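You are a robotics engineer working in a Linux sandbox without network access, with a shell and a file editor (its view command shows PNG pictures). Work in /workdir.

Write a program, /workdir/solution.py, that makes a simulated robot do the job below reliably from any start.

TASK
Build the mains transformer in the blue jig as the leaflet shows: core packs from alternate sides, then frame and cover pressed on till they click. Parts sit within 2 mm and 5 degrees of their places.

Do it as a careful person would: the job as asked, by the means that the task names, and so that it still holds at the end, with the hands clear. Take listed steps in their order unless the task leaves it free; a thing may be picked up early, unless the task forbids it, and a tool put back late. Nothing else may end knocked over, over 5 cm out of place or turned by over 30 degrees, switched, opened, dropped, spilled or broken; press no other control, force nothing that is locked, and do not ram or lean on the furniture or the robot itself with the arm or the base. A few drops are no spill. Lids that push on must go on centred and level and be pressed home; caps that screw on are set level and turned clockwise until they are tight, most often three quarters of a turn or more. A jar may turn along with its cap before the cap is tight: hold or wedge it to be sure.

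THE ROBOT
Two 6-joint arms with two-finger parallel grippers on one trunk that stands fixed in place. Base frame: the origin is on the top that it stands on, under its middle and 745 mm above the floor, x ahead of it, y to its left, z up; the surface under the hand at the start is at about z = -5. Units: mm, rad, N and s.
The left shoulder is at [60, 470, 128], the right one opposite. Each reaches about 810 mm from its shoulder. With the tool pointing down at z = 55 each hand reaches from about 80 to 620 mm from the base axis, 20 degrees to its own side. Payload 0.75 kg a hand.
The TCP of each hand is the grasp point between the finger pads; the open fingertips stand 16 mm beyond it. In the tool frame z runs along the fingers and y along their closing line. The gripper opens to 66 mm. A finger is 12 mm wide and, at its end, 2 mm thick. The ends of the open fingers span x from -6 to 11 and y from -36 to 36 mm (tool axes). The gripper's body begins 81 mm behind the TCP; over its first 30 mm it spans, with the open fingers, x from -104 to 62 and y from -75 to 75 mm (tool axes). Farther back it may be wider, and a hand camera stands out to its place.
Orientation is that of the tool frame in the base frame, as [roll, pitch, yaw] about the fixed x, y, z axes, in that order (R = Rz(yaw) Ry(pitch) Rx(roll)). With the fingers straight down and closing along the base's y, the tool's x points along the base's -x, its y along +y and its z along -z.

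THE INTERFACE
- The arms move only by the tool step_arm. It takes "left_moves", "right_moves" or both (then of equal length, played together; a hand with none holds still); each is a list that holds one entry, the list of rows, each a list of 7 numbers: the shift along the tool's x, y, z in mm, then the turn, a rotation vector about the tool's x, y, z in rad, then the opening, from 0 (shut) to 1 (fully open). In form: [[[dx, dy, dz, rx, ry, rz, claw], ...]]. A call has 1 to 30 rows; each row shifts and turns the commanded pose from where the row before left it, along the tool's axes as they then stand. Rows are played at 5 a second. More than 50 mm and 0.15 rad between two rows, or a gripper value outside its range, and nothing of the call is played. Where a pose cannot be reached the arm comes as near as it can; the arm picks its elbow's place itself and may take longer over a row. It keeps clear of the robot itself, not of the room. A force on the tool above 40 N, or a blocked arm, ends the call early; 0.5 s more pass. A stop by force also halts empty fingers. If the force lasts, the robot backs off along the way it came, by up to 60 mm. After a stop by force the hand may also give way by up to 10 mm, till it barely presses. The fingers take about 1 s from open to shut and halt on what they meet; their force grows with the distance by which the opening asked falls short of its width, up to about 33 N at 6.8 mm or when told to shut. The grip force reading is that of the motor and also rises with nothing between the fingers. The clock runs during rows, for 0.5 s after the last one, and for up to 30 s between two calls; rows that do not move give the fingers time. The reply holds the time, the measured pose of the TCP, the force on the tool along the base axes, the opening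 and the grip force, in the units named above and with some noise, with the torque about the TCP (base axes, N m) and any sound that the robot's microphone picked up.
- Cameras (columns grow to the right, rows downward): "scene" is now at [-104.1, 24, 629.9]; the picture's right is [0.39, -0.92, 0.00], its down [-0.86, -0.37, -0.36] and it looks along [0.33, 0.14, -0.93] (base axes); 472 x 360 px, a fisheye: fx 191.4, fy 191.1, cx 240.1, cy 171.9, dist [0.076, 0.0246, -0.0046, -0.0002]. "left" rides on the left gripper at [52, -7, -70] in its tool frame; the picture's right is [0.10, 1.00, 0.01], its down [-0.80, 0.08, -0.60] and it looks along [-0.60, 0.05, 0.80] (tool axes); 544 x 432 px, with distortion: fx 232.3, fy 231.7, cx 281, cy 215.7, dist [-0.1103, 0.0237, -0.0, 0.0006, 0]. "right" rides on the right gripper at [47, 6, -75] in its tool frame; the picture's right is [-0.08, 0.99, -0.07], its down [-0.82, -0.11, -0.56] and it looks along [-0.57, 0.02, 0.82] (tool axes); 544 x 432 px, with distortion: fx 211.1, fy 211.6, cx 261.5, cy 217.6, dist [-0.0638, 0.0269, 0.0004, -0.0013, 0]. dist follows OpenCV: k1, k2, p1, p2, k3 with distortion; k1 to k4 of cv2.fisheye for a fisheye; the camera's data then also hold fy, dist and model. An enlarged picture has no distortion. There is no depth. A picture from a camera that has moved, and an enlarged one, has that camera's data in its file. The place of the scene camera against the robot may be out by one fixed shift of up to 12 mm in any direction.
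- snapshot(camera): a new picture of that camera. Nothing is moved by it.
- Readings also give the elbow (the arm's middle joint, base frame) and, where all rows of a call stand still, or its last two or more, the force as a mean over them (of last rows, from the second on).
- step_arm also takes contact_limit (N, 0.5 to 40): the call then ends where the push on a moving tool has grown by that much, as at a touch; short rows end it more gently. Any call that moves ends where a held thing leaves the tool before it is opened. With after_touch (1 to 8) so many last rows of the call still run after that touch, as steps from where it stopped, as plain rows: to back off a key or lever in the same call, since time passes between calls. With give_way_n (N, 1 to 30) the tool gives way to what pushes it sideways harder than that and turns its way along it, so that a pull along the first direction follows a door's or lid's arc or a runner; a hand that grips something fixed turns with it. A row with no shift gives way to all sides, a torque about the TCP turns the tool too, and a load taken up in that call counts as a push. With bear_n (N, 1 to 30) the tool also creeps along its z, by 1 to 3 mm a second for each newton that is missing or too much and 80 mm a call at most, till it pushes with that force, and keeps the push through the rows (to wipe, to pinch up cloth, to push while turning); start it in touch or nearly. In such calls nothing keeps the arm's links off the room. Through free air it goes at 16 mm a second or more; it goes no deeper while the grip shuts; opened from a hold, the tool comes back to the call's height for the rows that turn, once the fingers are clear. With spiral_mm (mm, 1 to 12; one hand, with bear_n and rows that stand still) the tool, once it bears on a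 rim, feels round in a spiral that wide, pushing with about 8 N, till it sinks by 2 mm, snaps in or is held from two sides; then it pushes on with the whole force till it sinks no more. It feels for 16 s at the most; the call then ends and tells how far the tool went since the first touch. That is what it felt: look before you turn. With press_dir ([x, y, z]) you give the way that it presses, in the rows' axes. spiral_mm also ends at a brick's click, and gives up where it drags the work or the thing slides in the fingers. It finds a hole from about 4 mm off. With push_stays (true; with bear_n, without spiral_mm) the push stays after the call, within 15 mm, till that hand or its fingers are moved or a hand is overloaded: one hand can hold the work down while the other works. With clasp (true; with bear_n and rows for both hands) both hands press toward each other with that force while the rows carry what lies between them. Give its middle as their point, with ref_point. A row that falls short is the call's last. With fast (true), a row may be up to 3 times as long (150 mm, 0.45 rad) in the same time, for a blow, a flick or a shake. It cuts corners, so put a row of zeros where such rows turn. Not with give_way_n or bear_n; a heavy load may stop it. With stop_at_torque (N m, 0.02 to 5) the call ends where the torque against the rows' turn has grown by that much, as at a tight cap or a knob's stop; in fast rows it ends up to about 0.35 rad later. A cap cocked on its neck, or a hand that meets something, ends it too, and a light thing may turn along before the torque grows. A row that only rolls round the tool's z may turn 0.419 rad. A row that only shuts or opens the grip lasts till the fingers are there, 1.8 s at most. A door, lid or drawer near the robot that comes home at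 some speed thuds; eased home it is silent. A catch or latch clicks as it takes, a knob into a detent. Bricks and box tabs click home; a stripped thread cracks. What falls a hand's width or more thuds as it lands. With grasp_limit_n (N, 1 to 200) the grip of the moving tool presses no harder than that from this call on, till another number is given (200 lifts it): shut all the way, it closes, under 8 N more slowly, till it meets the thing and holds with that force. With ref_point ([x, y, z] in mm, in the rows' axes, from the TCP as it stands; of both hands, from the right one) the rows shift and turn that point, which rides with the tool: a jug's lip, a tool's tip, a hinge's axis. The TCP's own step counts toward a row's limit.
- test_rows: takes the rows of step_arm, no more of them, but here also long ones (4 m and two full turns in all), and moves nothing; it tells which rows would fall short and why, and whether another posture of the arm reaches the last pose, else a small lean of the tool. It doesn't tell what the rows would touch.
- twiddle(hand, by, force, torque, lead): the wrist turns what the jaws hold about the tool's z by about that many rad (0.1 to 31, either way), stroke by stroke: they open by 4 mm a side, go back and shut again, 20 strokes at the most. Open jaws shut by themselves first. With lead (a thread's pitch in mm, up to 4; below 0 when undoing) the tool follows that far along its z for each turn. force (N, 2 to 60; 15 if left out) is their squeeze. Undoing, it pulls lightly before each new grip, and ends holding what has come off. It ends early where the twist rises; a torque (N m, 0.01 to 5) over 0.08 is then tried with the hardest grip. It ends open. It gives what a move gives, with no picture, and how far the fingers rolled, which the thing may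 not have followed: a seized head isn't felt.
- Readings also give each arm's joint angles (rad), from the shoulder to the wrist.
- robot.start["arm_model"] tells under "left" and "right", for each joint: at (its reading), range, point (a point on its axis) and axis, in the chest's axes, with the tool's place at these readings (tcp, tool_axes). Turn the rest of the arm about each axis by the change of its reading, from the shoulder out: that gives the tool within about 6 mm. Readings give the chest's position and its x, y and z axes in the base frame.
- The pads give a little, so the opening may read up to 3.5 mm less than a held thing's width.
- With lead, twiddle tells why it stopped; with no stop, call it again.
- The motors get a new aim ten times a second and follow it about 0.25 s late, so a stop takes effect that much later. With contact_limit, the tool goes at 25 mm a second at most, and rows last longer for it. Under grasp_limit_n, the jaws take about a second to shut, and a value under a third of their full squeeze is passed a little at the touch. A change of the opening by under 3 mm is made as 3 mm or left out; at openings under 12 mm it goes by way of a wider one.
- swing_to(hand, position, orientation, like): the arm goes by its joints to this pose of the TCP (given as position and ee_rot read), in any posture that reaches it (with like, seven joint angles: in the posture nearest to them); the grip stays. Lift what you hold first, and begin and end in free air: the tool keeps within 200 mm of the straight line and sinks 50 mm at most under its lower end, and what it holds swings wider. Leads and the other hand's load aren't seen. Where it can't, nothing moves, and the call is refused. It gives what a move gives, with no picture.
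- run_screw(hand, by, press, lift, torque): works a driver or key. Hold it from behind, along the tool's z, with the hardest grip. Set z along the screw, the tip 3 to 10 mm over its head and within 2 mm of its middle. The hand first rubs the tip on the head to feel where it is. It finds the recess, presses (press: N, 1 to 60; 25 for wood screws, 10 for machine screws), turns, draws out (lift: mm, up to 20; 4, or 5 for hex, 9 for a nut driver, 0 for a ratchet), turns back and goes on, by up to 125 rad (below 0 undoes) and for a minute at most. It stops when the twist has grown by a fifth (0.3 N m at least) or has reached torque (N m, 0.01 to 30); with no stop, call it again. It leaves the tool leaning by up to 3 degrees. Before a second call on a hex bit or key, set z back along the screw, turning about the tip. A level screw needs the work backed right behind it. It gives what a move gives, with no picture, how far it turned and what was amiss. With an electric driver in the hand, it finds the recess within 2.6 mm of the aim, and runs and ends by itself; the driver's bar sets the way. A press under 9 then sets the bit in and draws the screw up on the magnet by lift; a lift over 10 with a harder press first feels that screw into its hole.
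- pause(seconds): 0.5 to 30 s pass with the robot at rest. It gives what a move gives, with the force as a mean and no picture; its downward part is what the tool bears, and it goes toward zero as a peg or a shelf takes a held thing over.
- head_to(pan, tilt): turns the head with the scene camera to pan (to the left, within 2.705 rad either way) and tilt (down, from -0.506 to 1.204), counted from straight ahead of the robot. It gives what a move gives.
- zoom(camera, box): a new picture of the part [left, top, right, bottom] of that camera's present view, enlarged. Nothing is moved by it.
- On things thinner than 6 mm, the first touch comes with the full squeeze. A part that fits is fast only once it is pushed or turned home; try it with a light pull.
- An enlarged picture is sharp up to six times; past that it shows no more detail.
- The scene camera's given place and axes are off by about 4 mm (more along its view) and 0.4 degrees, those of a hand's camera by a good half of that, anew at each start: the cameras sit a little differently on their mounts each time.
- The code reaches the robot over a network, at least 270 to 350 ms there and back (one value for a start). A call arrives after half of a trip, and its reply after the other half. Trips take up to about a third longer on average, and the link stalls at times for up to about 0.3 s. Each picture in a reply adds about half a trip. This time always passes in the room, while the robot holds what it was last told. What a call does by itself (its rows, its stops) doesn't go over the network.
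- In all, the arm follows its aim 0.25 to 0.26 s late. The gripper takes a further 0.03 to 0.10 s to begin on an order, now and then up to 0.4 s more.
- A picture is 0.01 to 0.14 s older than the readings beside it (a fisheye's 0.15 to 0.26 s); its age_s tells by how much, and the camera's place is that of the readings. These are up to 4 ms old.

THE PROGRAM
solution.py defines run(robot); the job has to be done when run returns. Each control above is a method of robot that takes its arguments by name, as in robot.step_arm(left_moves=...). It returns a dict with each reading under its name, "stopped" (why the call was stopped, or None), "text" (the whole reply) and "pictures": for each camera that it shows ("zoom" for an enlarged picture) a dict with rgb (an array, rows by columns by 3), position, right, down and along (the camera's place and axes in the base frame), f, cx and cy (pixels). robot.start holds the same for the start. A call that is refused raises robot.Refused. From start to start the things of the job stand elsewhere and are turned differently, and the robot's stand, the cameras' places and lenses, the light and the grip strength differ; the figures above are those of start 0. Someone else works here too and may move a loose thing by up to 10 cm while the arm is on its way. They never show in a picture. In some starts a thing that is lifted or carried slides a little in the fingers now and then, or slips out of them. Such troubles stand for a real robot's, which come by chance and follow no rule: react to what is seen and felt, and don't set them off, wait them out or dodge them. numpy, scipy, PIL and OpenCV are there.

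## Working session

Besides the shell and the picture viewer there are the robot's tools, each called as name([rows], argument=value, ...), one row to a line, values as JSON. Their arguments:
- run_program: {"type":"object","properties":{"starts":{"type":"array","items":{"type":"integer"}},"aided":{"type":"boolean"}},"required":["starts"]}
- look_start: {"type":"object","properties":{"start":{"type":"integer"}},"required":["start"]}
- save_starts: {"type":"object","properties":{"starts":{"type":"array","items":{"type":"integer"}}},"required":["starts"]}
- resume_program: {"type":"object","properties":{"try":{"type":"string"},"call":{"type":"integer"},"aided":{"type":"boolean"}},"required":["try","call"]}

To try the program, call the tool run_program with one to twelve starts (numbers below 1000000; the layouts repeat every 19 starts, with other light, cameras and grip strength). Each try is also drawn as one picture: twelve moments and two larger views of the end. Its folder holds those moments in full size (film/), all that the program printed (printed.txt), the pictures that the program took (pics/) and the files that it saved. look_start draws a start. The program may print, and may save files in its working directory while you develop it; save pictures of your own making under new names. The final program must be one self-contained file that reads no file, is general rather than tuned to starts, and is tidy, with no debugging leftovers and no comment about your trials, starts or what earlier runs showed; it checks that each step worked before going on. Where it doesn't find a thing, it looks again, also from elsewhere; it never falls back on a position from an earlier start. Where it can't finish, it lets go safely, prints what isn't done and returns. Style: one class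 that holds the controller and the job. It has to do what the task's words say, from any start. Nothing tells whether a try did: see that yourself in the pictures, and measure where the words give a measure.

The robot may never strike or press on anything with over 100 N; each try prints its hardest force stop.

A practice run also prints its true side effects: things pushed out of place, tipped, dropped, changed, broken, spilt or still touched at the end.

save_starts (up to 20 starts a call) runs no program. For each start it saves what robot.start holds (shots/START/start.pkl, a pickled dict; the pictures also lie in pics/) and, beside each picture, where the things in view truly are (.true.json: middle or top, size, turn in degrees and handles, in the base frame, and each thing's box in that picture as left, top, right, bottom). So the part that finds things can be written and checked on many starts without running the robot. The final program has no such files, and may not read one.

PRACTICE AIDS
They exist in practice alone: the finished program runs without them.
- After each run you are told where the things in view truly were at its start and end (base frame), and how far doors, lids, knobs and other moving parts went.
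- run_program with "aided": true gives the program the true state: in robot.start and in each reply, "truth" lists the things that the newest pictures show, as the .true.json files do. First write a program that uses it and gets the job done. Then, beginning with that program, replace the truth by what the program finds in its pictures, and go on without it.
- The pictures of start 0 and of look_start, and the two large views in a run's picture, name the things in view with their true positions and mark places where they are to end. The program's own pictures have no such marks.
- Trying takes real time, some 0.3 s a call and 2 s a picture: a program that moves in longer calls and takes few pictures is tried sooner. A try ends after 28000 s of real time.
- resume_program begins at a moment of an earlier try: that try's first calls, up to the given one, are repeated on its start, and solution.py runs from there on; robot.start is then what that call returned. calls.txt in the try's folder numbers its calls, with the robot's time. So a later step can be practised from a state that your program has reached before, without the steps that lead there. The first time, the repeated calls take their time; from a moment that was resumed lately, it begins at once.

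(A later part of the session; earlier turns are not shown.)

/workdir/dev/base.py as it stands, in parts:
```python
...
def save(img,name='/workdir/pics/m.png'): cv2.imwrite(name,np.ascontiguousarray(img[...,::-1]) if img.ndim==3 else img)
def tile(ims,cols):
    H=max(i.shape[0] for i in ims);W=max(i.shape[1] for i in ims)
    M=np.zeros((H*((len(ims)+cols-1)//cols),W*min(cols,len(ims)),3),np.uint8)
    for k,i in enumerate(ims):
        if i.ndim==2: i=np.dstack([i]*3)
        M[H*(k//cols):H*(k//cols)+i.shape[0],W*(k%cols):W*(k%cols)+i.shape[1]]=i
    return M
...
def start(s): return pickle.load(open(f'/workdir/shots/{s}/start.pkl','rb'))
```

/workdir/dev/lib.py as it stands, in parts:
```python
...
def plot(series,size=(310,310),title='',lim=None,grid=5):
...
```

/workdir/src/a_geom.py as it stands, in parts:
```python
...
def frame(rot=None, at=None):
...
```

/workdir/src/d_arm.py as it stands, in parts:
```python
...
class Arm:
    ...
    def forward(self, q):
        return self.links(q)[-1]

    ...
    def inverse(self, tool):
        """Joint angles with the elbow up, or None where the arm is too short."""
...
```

```bash
cd /workdir/dev && python3 - <<'E'
from lib import *
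np.set_printoptions(precision=1)
O=pickle.load(open('../runs/011_start0/out.pkl','rb'))
ims=[]
for tag in('ramp','ramp2'):
    R=[o for o in O if o[0]==tag]; q0=R[0][1][0]
    c=np.array([o[1][0]-q0 for o in R])*1e3; m=np.array([o[2]-q0 for o in R])*1e3; e=np.array([o[3]-q0 for o in R])*1e3
    ims+=[plot([(c[:,3],m[:,j]),(c[:,3],e[:,j])],title=f'j{j}') for j in range(6)]
save(tile(ims,6))
for t in ('pre','dith1.31','dith21','dith1.32','dith22'):
    e=np.array([o[2]-o[1][-1] for o in O if o[0]==t])*1e3; print(t,e.mean(0),e.std(0))
from collections import defaultdict
d=defaultdict(list)
for o in O:
    if o[0].startswith('pulse'): d[o[0].rsplit(' ',1)[0]].append((o[2]-o[1][0])*1e3)
for k,v in d.items(): print(k,'|'.join(' '.join(f'{x:.0f}' for x in col) for col in np.array(v).T))
E
```

```text
pre [-0.2 -2.8  8.  -1.9 -2.4 -1.1] [ 4.5 10.1  6.9  3.1  3.9  5.5]
dith1.31 [-0.2 -0.2  7.9 -2.6 -3.6  1.1] [2.3 4.9 2.6 1.3 1.8 1.2]
dith21 [ 1.  -1.3  6.2 -1.4 -0.8  0.4] [1.7 1.1 2.3 1.5 2.5 1. ]
dith1.32 [ 0.6 -4.7  7.9 -1.9 -0.9 -1.2] [1.2 1.9 2.3 1.8 2.8 1.4]
dith22 [-0.2 -5.2  8.6 -1.5 -2.7 -1.2] [1.7 1.  1.4 1.4 2.2 1.8]
pulse1 1 1 -1 0 -0 -1 0|-1 -1 -0 -3 -2 -2|8 10 6 4 2 3|1 2 1 -3 -0 -2|-3 3 2 -3 -2 -5|0 -0 2 -4 -7 -2
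pulse1 1.25 0 0 0 -1 0 -0|0 -1 1 -4 -4 -6|5 10 8 0 2 5|1 1 3 -2 -1 -1|-3 -4 -2 1 -3 -8|0 -0 1 -8 -2 -4
pulse1 1.5 -0 1 -1 -3 0 -1|-0 0 1 -9 -12 -12|10 6 10 6 4 6|1 3 4 1 -5 0|0 -4 -1 -7 -6 -3|1 -1 0 -10 -2 -5
pulse1 1.75 0 1 -0 -1 -0 -2|-0 -0 -1 -10 -14 -13|13 10 9 2 1 1|4 2 2 -3 -1 -1|-5 1 -2 -4 -0 1|4 4 0 -5 -9 -8
pulse1 2 1 0 -0 -2 -4 -5|0 -0 -1 -14 -12 -12|11 13 11 7 4 4|4 -0 4 -1 1 0|4 -2 1 -6 -4 -3|-1 3 -1 -8 -8 -9
pulse1 2.5 2 4 3 -5 -6 -6|0 1 0 -19 -20 -20|11 11 13 2 5 4|4 3 2 -5 0 -1|-1 -3 -1 -5 -5 -5|3 2 4 -6 -11 -8
pulse2 1 1 -1 -0 0 1 -0|-1 -1 -1 -9 -8 -8|6 10 10 5 -0 1|-1 4 3 0 -1 -0|1 -1 -4 -4 -1 -0|-0 -1 1 -9 -8 -5
pulse2 1.25 0 -0 0 -3 -4 -0|1 -2 1 -17 -15 -18|11 9 11 4 4 4|3 5 3 3 2 -2|3 0 2 -7 -4 -6|-3 -3 1 -11 -11 -8
pulse2 1.5 4 5 4 -3 -3 -2|-2 -3 -4 -17 -18 -21|8 11 8 0 2 4|0 2 2 1 -1 1|-1 -0 -1 1 3 -4|7 4 5 -8 -8 -6
pulse2 1.75 5 2 2 -6 -4 -8|-3 -1 -5 -22 -18 -18|12 10 13 6 -1 0|2 3 3 -1 -3 -3|0 1 -0 -6 5 1|5 3 3 -8 -6 -7
pulse2 2 3 1 1 -6 -5 -7|-1 -3 -4 -24 -25 -21|14 16 12 4 5 2|7 8 1 -2 -2 -1|0 0 1 -4 -5 1|-0 -3 2 -9 -9 -8
pulse2 2.5 7 3 4 -9 -9 -9|-1 -3 -8 -21 -22 -25|10 11 14 0 -1 5|-1 4 4 1 -2 -2|7 7 0 3 0 -6|10 3 0 -13 -10 -9
```

View /workdir/pics/m.png

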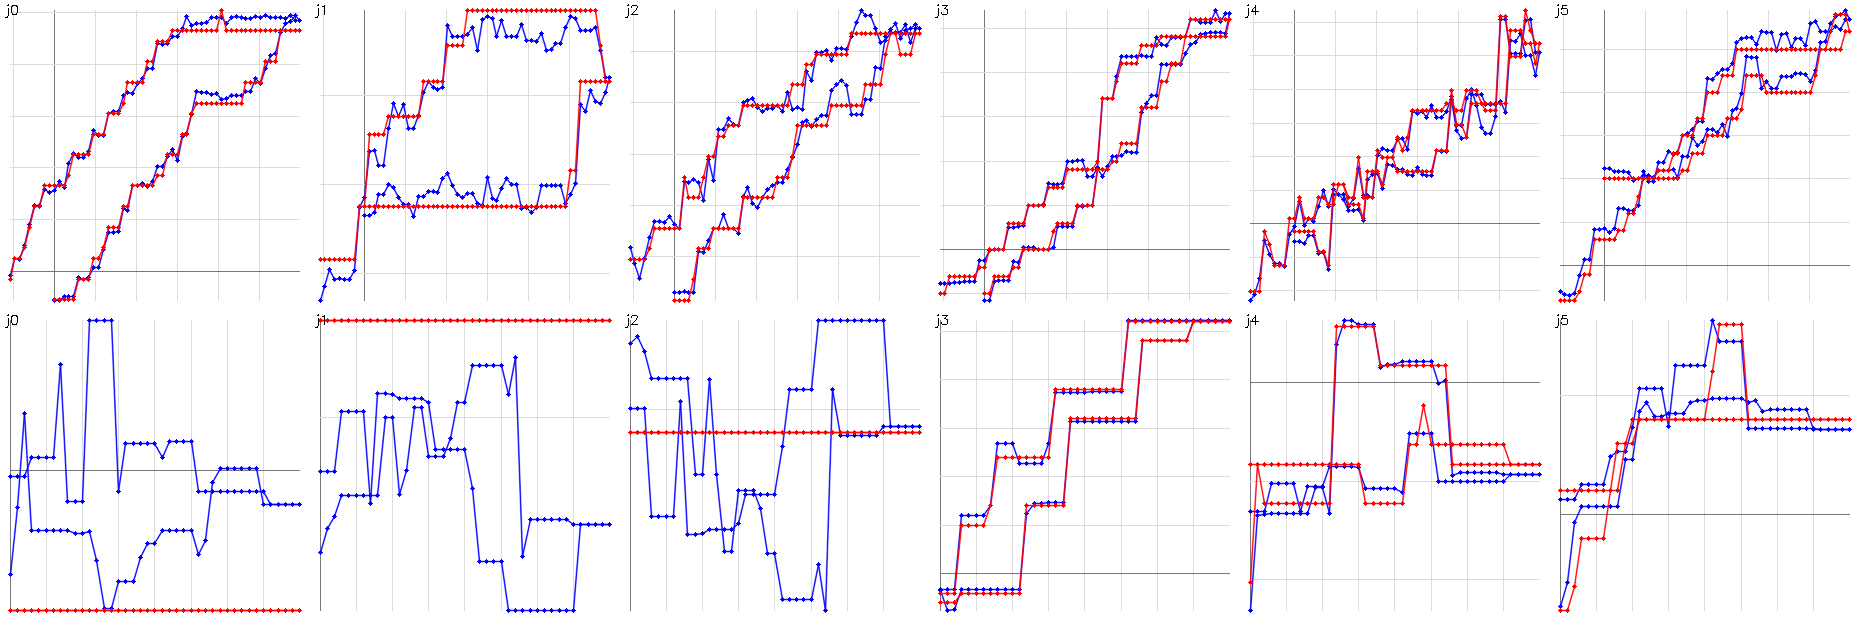

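```bash
cd /workdir/dev && python3 - <<'E'
from lib import *
O=pickle.load(open('../runs/011_start0/out.pkl','rb'))
arm=Arm(start(0)['arm_model']['right'],[0,0,128])
def quant(q,dp,da):
    T=arm.forward(q); e=Rotation.from_matrix(T[:3,:3]).as_euler('xyz')
    return arm.inverse(frame(Rotation.from_euler('xyz',np.round(e/da)*da).as_matrix(),np.round(T[:3,3]/dp)*dp))
for dp in(.01,.1,.5,1):
  for da in (1e-4,.01,np.pi/360):
    e=np.array([o[2]-quant(o[1][-1],dp,da) for o in O if o[0] in('dith22','dith1.32')])*1e3; print(dp,da,e.mean(0),e.std(0))
ims=[]
for tag,dp in(('ramp',.1),('ramp',1),('ramp2',1)):
    R=[o for o in O if o[0]==tag]; q0=R[0][1][0]
    c=np.array([quant(o[1][0],dp,.01)-q0 for o in R])*1e3; m=np.array([o[2]-q0 for o in R])*1e3; k=np.arange(len(R))
    ims+=[plot([(k,m[:,j]),(k,c[:,j])],title=f'j{j}',grid=(20,5),size=(310,260)) for j in range(6)]
save(tile(ims,6))
E
```

```text
0.01 0.0001 [ 0.24 -4.91  8.25 -1.71 -1.78 -1.21] [1.5  1.53 1.93 1.65 2.68 1.59]
0.01 0.01 [ 0.24 -5.08  8.5  -1.69 -2.13 -0.22] [1.96 2.   3.69 3.86 4.61 4.02]
0.01 0.008726646259971648 [ 0.63 -4.79  8.05 -2.62 -1.5  -0.76] [1.8  2.43 3.26 2.7  4.27 4.02]
0.1 0.0001 [ 0.23 -4.89  8.24 -1.71 -1.79 -1.21] [1.51 1.5  1.88 1.65 2.68 1.61]
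0.1 0.01 [ 0.23 -5.05  8.49 -1.69 -2.15 -0.22] [1.98 1.99 3.65 3.86 4.59 4.05]
0.1 0.008726646259971648 [ 0.62 -4.76  8.04 -2.62 -1.52 -0.77] [1.82 2.42 3.23 2.7  4.27 4.03]
0.5 0.0001 [ 0.34 -4.85  8.53 -1.71 -2.11 -1.11] [1.52 1.51 1.73 1.65 2.69 1.59]
0.5 0.01 [ 0.33 -5.02  8.77 -1.69 -2.46 -0.12] [2.04 1.73 3.45 3.86 4.69 4.11]
0.5 0.008726646259971648 [ 0.73 -4.73  8.32 -2.62 -1.83 -0.67] [1.79 2.4  3.11 2.7  4.26 3.93]
1 0.0001 [ 0.23 -4.71  7.78 -1.72 -1.5  -1.21] [1.58 2.11 2.66 1.65 2.77 1.77]
1 0.01 [ 0.23 -4.88  8.03 -1.69 -1.85 -0.22] [1.92 2.18 3.63 3.86 4.41 3.96]
1 0.008726646259971648 [ 0.62 -4.59  7.58 -2.62 -1.23 -0.77] [1.96 2.93 3.83 2.71 4.31 4.2 ]
```

View /workdir/pics/m.png

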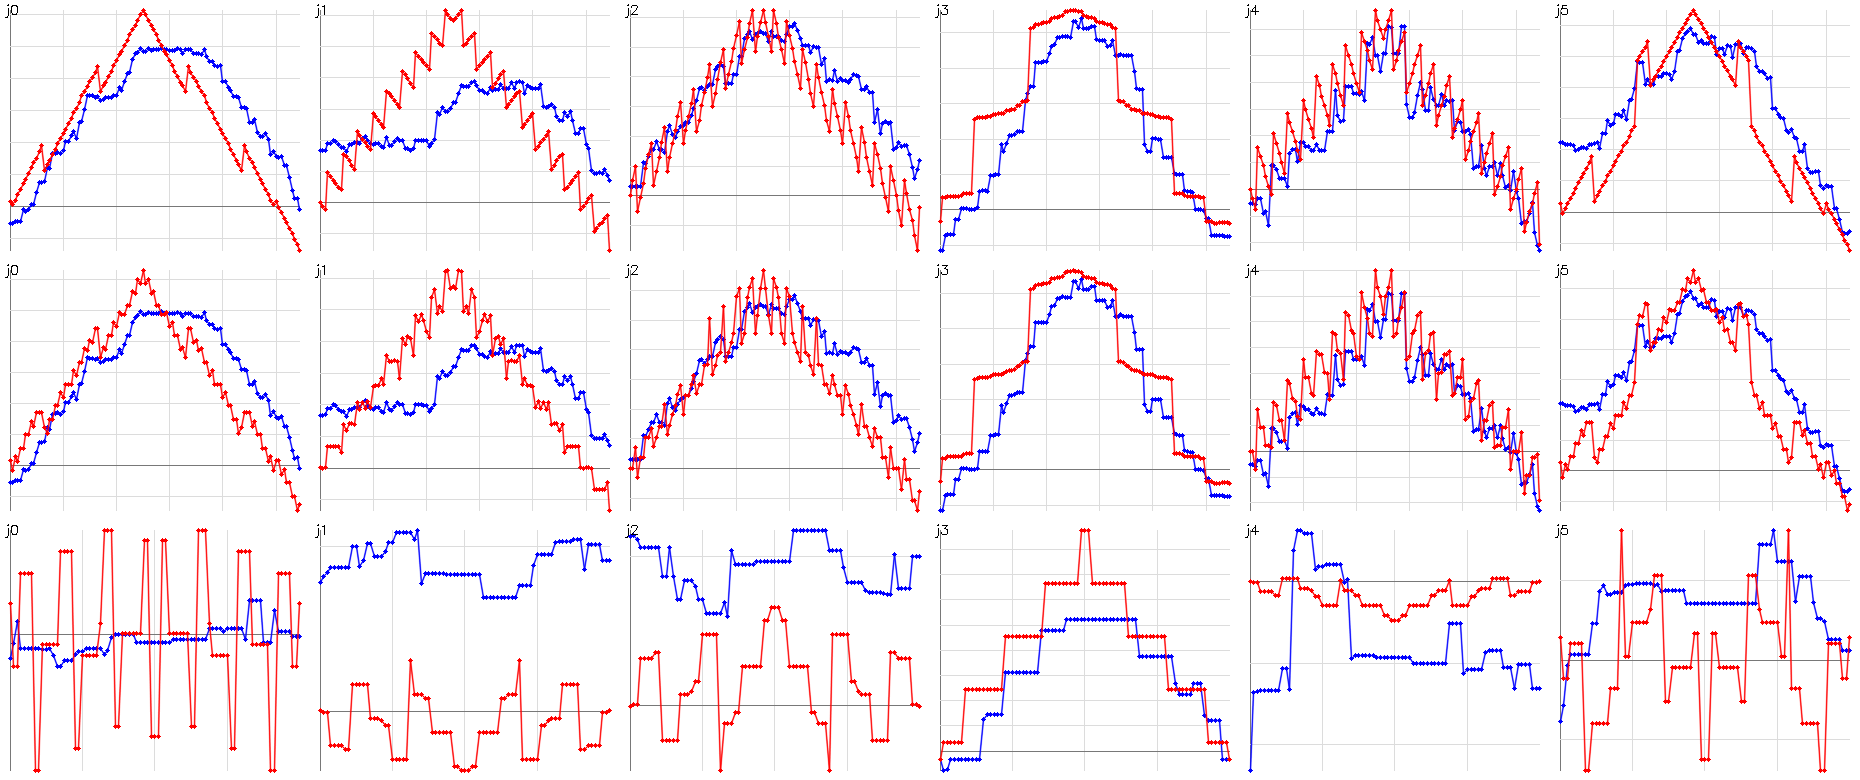

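```bash
cd /workdir/dev && python3 - <<'E'
from lib import *
O=pickle.load(open('../runs/011_start0/out.pkl','rb'))
arm=Arm(start(0)['arm_model']['right'],[0,0,128])
for t in ('pre','dith1.31','dith21','dith1.32','dith22'):
    e=np.array([gap(arm.forward(o[1][-1]),arm.forward(o[2]))*[1,1,1,1e3,1e3,1e3] for o in O if o[0]==t]); print(t,e.mean(0),e.std(0))
R=[o for o in O if o[0]=='ramp2']; q0=R[0][1][0]
last=None
for k,o in enumerate(R):
    T=arm.forward(o[1][0]); e=np.round((o[3]-q0)*1e3)
    if last is None or (e!=last).any(): print(k,round((o[1][0]-q0)[3]*1e3),T[:3,3],Rotation.from_matrix(T[:3,:3]).as_euler('xyz')*1e3,T[:2,2]*1e3,e)
    last=e
R=[o for o in O if o[0]=='ramp']; q0=R[0][1][0]
for j in (2,3,4):
  m=np.array([round((o[3]-o[1][0])[j]*1e3) for o in R]); print(j,'up',*m[:50]); print(j,'dn',*m[51:101][::-1])
E
```

```text
pre [-0.16 -1.8  -1.1  -3.23 -0.74  1.5 ] [ 1.83  2.    4.34 10.9   4.24  6.17]
dith1.31 [ 0.03 -1.71 -2.15 -4.66 -0.91 -0.46] [1.07 0.81 2.12 4.75 2.03 2.54]
dith21 [-0.67 -1.52 -1.21 -4.33  0.08  0.98] [0.74 0.64 0.55 2.19 1.37 1.24]
dith1.32 [-0.57 -1.95 -0.22 -2.87 -1.01  2.5 ] [0.55 0.67 0.66 2.78 1.63 1.75]
dith22 [-0.26 -1.86 -0.21 -1.14 -1.08  1.45] [0.75 0.73 0.49 2.49 1.43 2.15]
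0 0 [200. -60. 100.] [-3141.59    -0.   -1919.86] [-0. -0.] [ -1.   6.   5.  -3. -10.  -4.]
1 1 [199.82 -59.94 100.  ] [ 3140.64    -0.02 -1920.18] [-0.9   0.31] [-1.  6.  5. -3. -4. -4.]
2 2 [199.64 -59.88 100.  ] [ 3139.7     -0.04 -1920.5 ] [-1.79  0.61] [-1.  6.  5. -3. -6. -3.]
3 3 [199.46 -59.82 100.  ] [ 3138.75    -0.06 -1920.82] [-2.69  0.92] [-1.  6.  5. -2. -6. -1.]
7 7 [198.75 -59.57 100.  ] [ 3134.96    -0.14 -1922.09] [-6.28  2.15] [-1.  6.  5. -2. -6.  1.]
9 9 [198.39 -59.45 100.01] [ 3133.06    -0.18 -1922.72] [-8.07  2.77] [-1.  6.  5. -2. -6.  3.]
11 11 [198.03 -59.32 100.01] [ 3131.17    -0.23 -1923.36] [-9.86  3.39] [-1.  6.  5. -2. -6.  4.]
12 12 [197.85 -59.26 100.01] [ 3130.22    -0.25 -1923.68] [-10.76   3.7 ] [-1.  6.  5.  7.  3.  4.]
18 18 [196.78 -58.89 100.03] [ 3124.53    -0.39 -1925.58] [-16.13   5.56] [-1.  6.  5. 16.  1.  4.]
28 28 [194.99 -58.26 100.07] [ 3115.05    -0.65 -1928.76] [-25.08   8.69] [-1.  6.  5. 24. -4.  4.]
35 35 [193.74 -57.82 100.11] [ 3108.42    -0.85 -1930.98] [-31.34  10.9 ] [-1.  6.  5. 26. -4.  4.]
45 35 [193.74 -57.82 100.11] [ 3108.42    -0.85 -1930.98] [-31.34  10.9 ] [-1.  6.  5. 26. -3.  4.]
55 25 [195.52 -58.45 100.06] [ 3117.9     -0.57 -1927.81] [-22.4    7.75] [-1.  6.  5. 19. -3.  8.]
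56 24 [195.7  -58.51 100.05] [ 3118.85    -0.54 -1927.49] [-21.5    7.43] [-1.  6.  5. 19. -1.  8.]
57 23 [195.88 -58.58 100.05] [ 3119.79    -0.52 -1927.17] [-20.61   7.12] [-1.  6.  5. 19. -3.  8.]
59 21 [196.24 -58.7  100.04] [ 3121.69    -0.46 -1926.54] [-18.82   6.5 ] [-1.  6.  5. 19. -6.  6.]
60 20 [196.42 -58.76 100.04] [ 3122.64    -0.44 -1926.22] [-17.92   6.18] [-1.  6.  5. 19. -6.  4.]
65 15 [197.31 -59.08 100.02] [ 3127.37    -0.32 -1924.63] [-13.45   4.63] [-1.  6.  5. 12. -4.  4.]
71 9 [198.39 -59.45 100.01] [ 3133.06    -0.18 -1922.72] [-8.07  2.77] [-1.  6.  5. 12. -4.  3.]
73 7 [198.75 -59.57 100.  ] [ 3134.96    -0.14 -1922.09] [-6.28  2.15] [-1.  6.  5.  7. -4.  1.]
74 6 [198.92 -59.63 100.  ] [ 3135.91    -0.12 -1921.77] [-5.38  1.84] [-1.  6.  5.  5. -4.  1.]
78 2 [199.64 -59.88 100.  ] [ 3139.7     -0.04 -1920.5 ] [-1.79  0.61] [-1.  6.  5. -2. -4.  1.]
2 up 1 0 0 -1 0 3 2 2 3 2 2 1 1 0 2 2 1 1 0 -1 -1 0 0 -1 0 3 2 2 1 0 0 -1 1 0 -1 -1 -2 -2 -3 -2 -2 -3 -3 -1 0 0 -3 -3 -4 -3
2 dn 8 7 12 9 8 8 9 11 10 11 11 11 11 10 11 11 10 10 9 8 8 7 7 6 7 7 6 8 7 7 7 6 6 5 4 4 5 5 4 3 3 2 2 1 0 0 -1 -1 -2 -3
3 up -5 -6 -4 -5 -5 -6 -6 -6 -5 -5 -6 -7 -7 -8 -6 -6 -7 -7 -8 -6 -7 -8 -8 -5 -5 -6 -6 -6 -5 -5 -6 -7 -3 -4 -4 -5 -3 -3 -2 -2 -3 -1 -1 -2 -2 -3 -4 -4 -5 -5
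3 dn -2 -1 -1 -2 -2 0 -1 -1 -2 0 -1 -2 -2 -1 -1 -2 -3 -1 -2 -2 -3 -4 -4 -4 3 2 1 3 4 4 3 2 4 3 3 2 2 2 1 1 0 -1 1 0 0 -1 -2 -2 -3 -3
4 up -1 -2 -2 -3 -4 -7 -8 -10 1 0 0 -4 -4 -5 -8 -1 -2 -2 -5 -2 -2 -5 -5 -6 -7 -7 -8 -8 -9 -7 -7 -8 1 -5 -6 -8 -4 -4 -5 -6 -6 -7 -7 -8 2 2 1 -1 -2 -6
4 dn 1 3 0 -1 -2 1 0 -1 -2 0 0 -3 -3 2 -5 -5 -6 1 -1 -2 -2 0 -2 -1 2 2 1 1 0 -1 -1 -1 -1 -3 -4 -1 -2 -2 -5 -7 -7 -8 6 5 -2 -2 -3 4 0 -3
```

```bash
cd /workdir && ls && ls src dev runs && wc -l src/* dev/*.py && cat src/a_geom.py src/b_shapes.py
```

```text
dev
mont.py
pics
runs
shots
solution.py
src
start0
dev:
M0.pkl
M19.pkl
__pycache__
base.py
dims.py
fing.py
ident.py
jig.py
lib.py
rob.py

runs:
001_start0
003_start6
004_start6
006_start0
007_start0
008_start0
008_start1
008_start16
008_start2
008_start3
008_start4
008_start7
008_start9
009_start0
009_start19
010_start0
011_start0

src:
a_geom.py
b_shapes.py
c_vision.py
d_arm.py
   76 src/a_geom.py
  113 src/b_shapes.py
  282 src/c_vision.py
   42 src/d_arm.py
   67 dev/base.py
   17 dev/dims.py
   11 dev/fing.py
   23 dev/ident.py
   18 dev/jig.py
  100 dev/lib.py
   52 dev/rob.py
  801 total
"""Builds an EI mains transformer in its jig with two soft-jointed arms.

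The scene camera finds the things.  The hand cameras then measure, by fitting
solid models to edges, where a part lies, how it sits in the fingers and where
the jig is; every fine move closes the loop on these measurements.
Lengths are in mm, angles in rad, and poses are 4 x 4 matrices.
"""
import itertools

import cv2
import numpy as np
from scipy.spatial import ConvexHull
from scipy.spatial.transform import Rotation

HANDS = ("left", "right")
DEG = np.pi / 180


# ---------------------------------------------------------------- geometry

def frame(rot=None, at=None):
    pose = np.eye(4)
    if rot is not None:
        pose[:3, :3] = rot
    if at is not None:
        pose[:3, 3] = at
    return pose


def shift(x=0.0, y=0.0, z=0.0):
    return frame(at=(x, y, z))


def turn(x=0.0, y=0.0, z=0.0):
    """The pose that turns by a rotation vector."""
    return frame(cv2.Rodrigues(np.array([x, y, z], float))[0])


def inv(pose):
    return frame(pose[:3, :3].T, -pose[:3, :3].T @ pose[:3, 3])


def rotvec(pose):
    return Rotation.from_matrix(pose[:3, :3]).as_rotvec()


def apply(pose, points):
    return np.asarray(points, float) @ pose[:3, :3].T + pose[:3, 3]


def gap(a, b):
    """Shift and rotation vector that lead from pose a to b, in the outer axes."""
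    return np.r_[b[:3, 3] - a[:3, 3], rotvec(b[:3, :3] @ a[:3, :3].T)]


def nudged(pose, step):
    """The pose after a shift and a turn about its own origin, in the outer axes."""
    return frame(turn(*step[3:6])[:3, :3] @ pose[:3, :3], pose[:3, 3] + step[:3])


def yaw_of(pose):
    return np.arctan2(pose[1, 0] - pose[0, 1], pose[0, 0] + pose[1, 1])


def tilt_of(pose):
    return np.arccos(np.clip(pose[2, 2], -1, 1))


def flat(x, y, z, yaw):
    return shift(x, y, z) @ turn(z=yaw)


def norm(vector):
    return float(np.linalg.norm(vector))


# ------------------------------------------------------------------ shapes

class Shape:
    """Convex solids that block the view, and sample points along visible edges."""

    def __init__(self, solids, lines, spacing=1.5, halo=0.4):
        self.halo = halo
        self.solids = [np.unique(ConvexHull(s).equations.round(6), axis=0) for s in solids]
        every = np.concatenate(solids)
        self.low, self.high = every.min(0), every.max(0)
        self.corners = np.array(list(itertools.product(*zip(self.low, self.high))))
        points, tangents = [], []
        for a, b in np.asarray(lines, float):
            count = max(1, int(round(norm(b - a) / spacing)) - 1)
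            points += [a + (b - a) * (k + 1) / (count + 1) for k in range(count)]
            tangents += [(b - a) / norm(b - a)] * count
        self.points, self.tangents = np.array(points), np.array(tangents)


def block(xs, ys, zs):
    return np.array(list(itertools.product(xs, ys, zs)), float)


def both(half):
    return (-half, half)


def loop(corners):
    return list(zip(corners, corners[1:] + corners[:1]))


def ring(x, y, z):
    """The outline of a level rectangle with these half sides."""
    return loop([(-x, -y, z), (x, -y, z), (x, y, z), (-x, y, z)])


def posts(x, y, low, high):
    return [((a, b, low), (a, b, high)) for a in both(x) for b in both(y)]


def cage(x, y, low, high):
    return ring(x, y, low) + ring(x, y, high) + posts(x, y, low, high)


def jig_shape(L=96.3, W=45, H=25, T=3, l=76, w=23.3, px=13.95, py=18.3, pd=8.2):
    """Origin: the middle of the pocket, level with the deck."""
    solids = [block(both(L), both(W), (-H, T - H)), block(both(l), both(w), (-H, -pd))]
    solids += [block((s * px, s * l), both(w), (-pd - 1, 0)) for s in both(1)]
    solids += [block(both(l), (s * py, s * w), (-pd - 1, 0)) for s in both(1)]
    lines = cage(l, w, T - H, 0) + cage(px, py, -pd, 0) + ring(L, W, T - H) + ring(L, W, -H)
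    return Shape(solids, lines, 2.5)


def coil_shape(x=13.05, y=17.35, h=49, t=1.2, ty=9.6, t0=7.5, t1=41.5, bx=11.5, by=13.5, bh=53,
               tx=8.3, wy=16.7):
    """Origin: the middle of its foot; the tunnel runs along x."""
    solids, lines = [], []
    for xs, half, zs in (((-x, t - x), y, (0, h)), ((x - t, x), y, (0, h)),
                         (both(x), wy - 0.2, (2, h - 2))):
        solids += [block(xs, (s * ty, s * half), zs) for s in both(1)]
        solids += [block(xs, both(half), z) for z in ((zs[0], t0), (t1, zs[1]))]
    solids.append(block(both(bx), both(by), (t1, bh)))
    for s in both(1):
        lines += loop([(s * x, -y, 0), (s * x, y, 0), (s * x, y, h), (s * x, -y, h)])
        lines += loop([(s * x, -ty, t0), (s * x, ty, t0), (s * x, ty, t1), (s * x, -ty, t1)])
    lines += posts(x - t, y, 0, h) + ring(bx, by, bh) + posts(tx, wy, 7, 42)
    return Shape(solids, lines)


def e_shape(c=1.0, wx=-9, y1=9, y2=18, h=8):
    """Origin: the middle of its underside; the legs point along x."""
    legs = ((-27, -y2), (-y1, y1), (y2, 27))
    solids = [block((-18, wx), both(27), (0, h))]
    solids += [block((-18, 18 - c), ys, (0, h)) for ys in legs]
    plan = [(-18, -27), (18 - c, -27), (18 - c, -y2), (wx, -y2), (wx, -y1), (18 - c, -y1)]
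    plan += [(a, -b) for a, b in plan[::-1]]
    lines = [line for z in (0, h) for line in loop([(a, b, z) for a, b in plan])]
    lines += [((a, b, 0), (a, b, h)) for a, b in plan]
    return Shape(solids, lines)


def box_shape(x, y, h):
    return Shape([block(both(x), both(y), (0, h))], cage(x, y, 0, h))


def frame_shape(x=26.3, y=27, h=35.5, t=2, ix=23.2, wx=15, wy=19, f=1):
    """Origin: the middle of its foot; the two legs stand on either side along x."""
    solids = [block((s * ix, s * x), both(y), (f, h)) for s in both(1)]
    solids += [block((s * wx, s * x), both(y), (h - t, h)) for s in both(1)]
    solids += [block(both(x), (s * wy, s * y), (h - t, h)) for s in both(1)]
    lines = ring(x, y, h) + ring(wx, wy, h) + ring(wx, wy, h - t)
    lines += posts(x, y, f, h) + posts(ix, y, 4, h - t)
    lines += [((s * x, -y, f), (s * x, y, f)) for s in both(1)]
    lines += [((-ix, s * y, h - t), (ix, s * y, h - t)) for s in both(1)]
    return Shape(solids, lines)


def fingers_shape(opening=66, xf=8.6, xb=-1.48, y0=-0.06, toe=0.096, sf=0.213, sb=0.351, th=1.4, so=0.405, tip=15.7, k=0.5):
    """Both fingers in the tool frame."""
    def section(side, up):
        inner = opening * k + y0 + toe * up
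        outer = opening * k + th + so * up
        front, back, z = xf + sf * up, xb - sb * up, tip - up
        return [(back, side * inner, z), (front, side * inner, z),
                (front, side * outer, z), (back, side * outer, z)]
    solids, lines = [], []
    for side in both(1):
        end, root = section(side, 0), section(side, 30)
        solids.append(np.array(end + section(side, 70)))
        lines += [end[0:2], end[1:3], (end[0], root[0]), (end[2], root[2])]
    return Shape(solids, lines, 1.0, halo=0.8)
```

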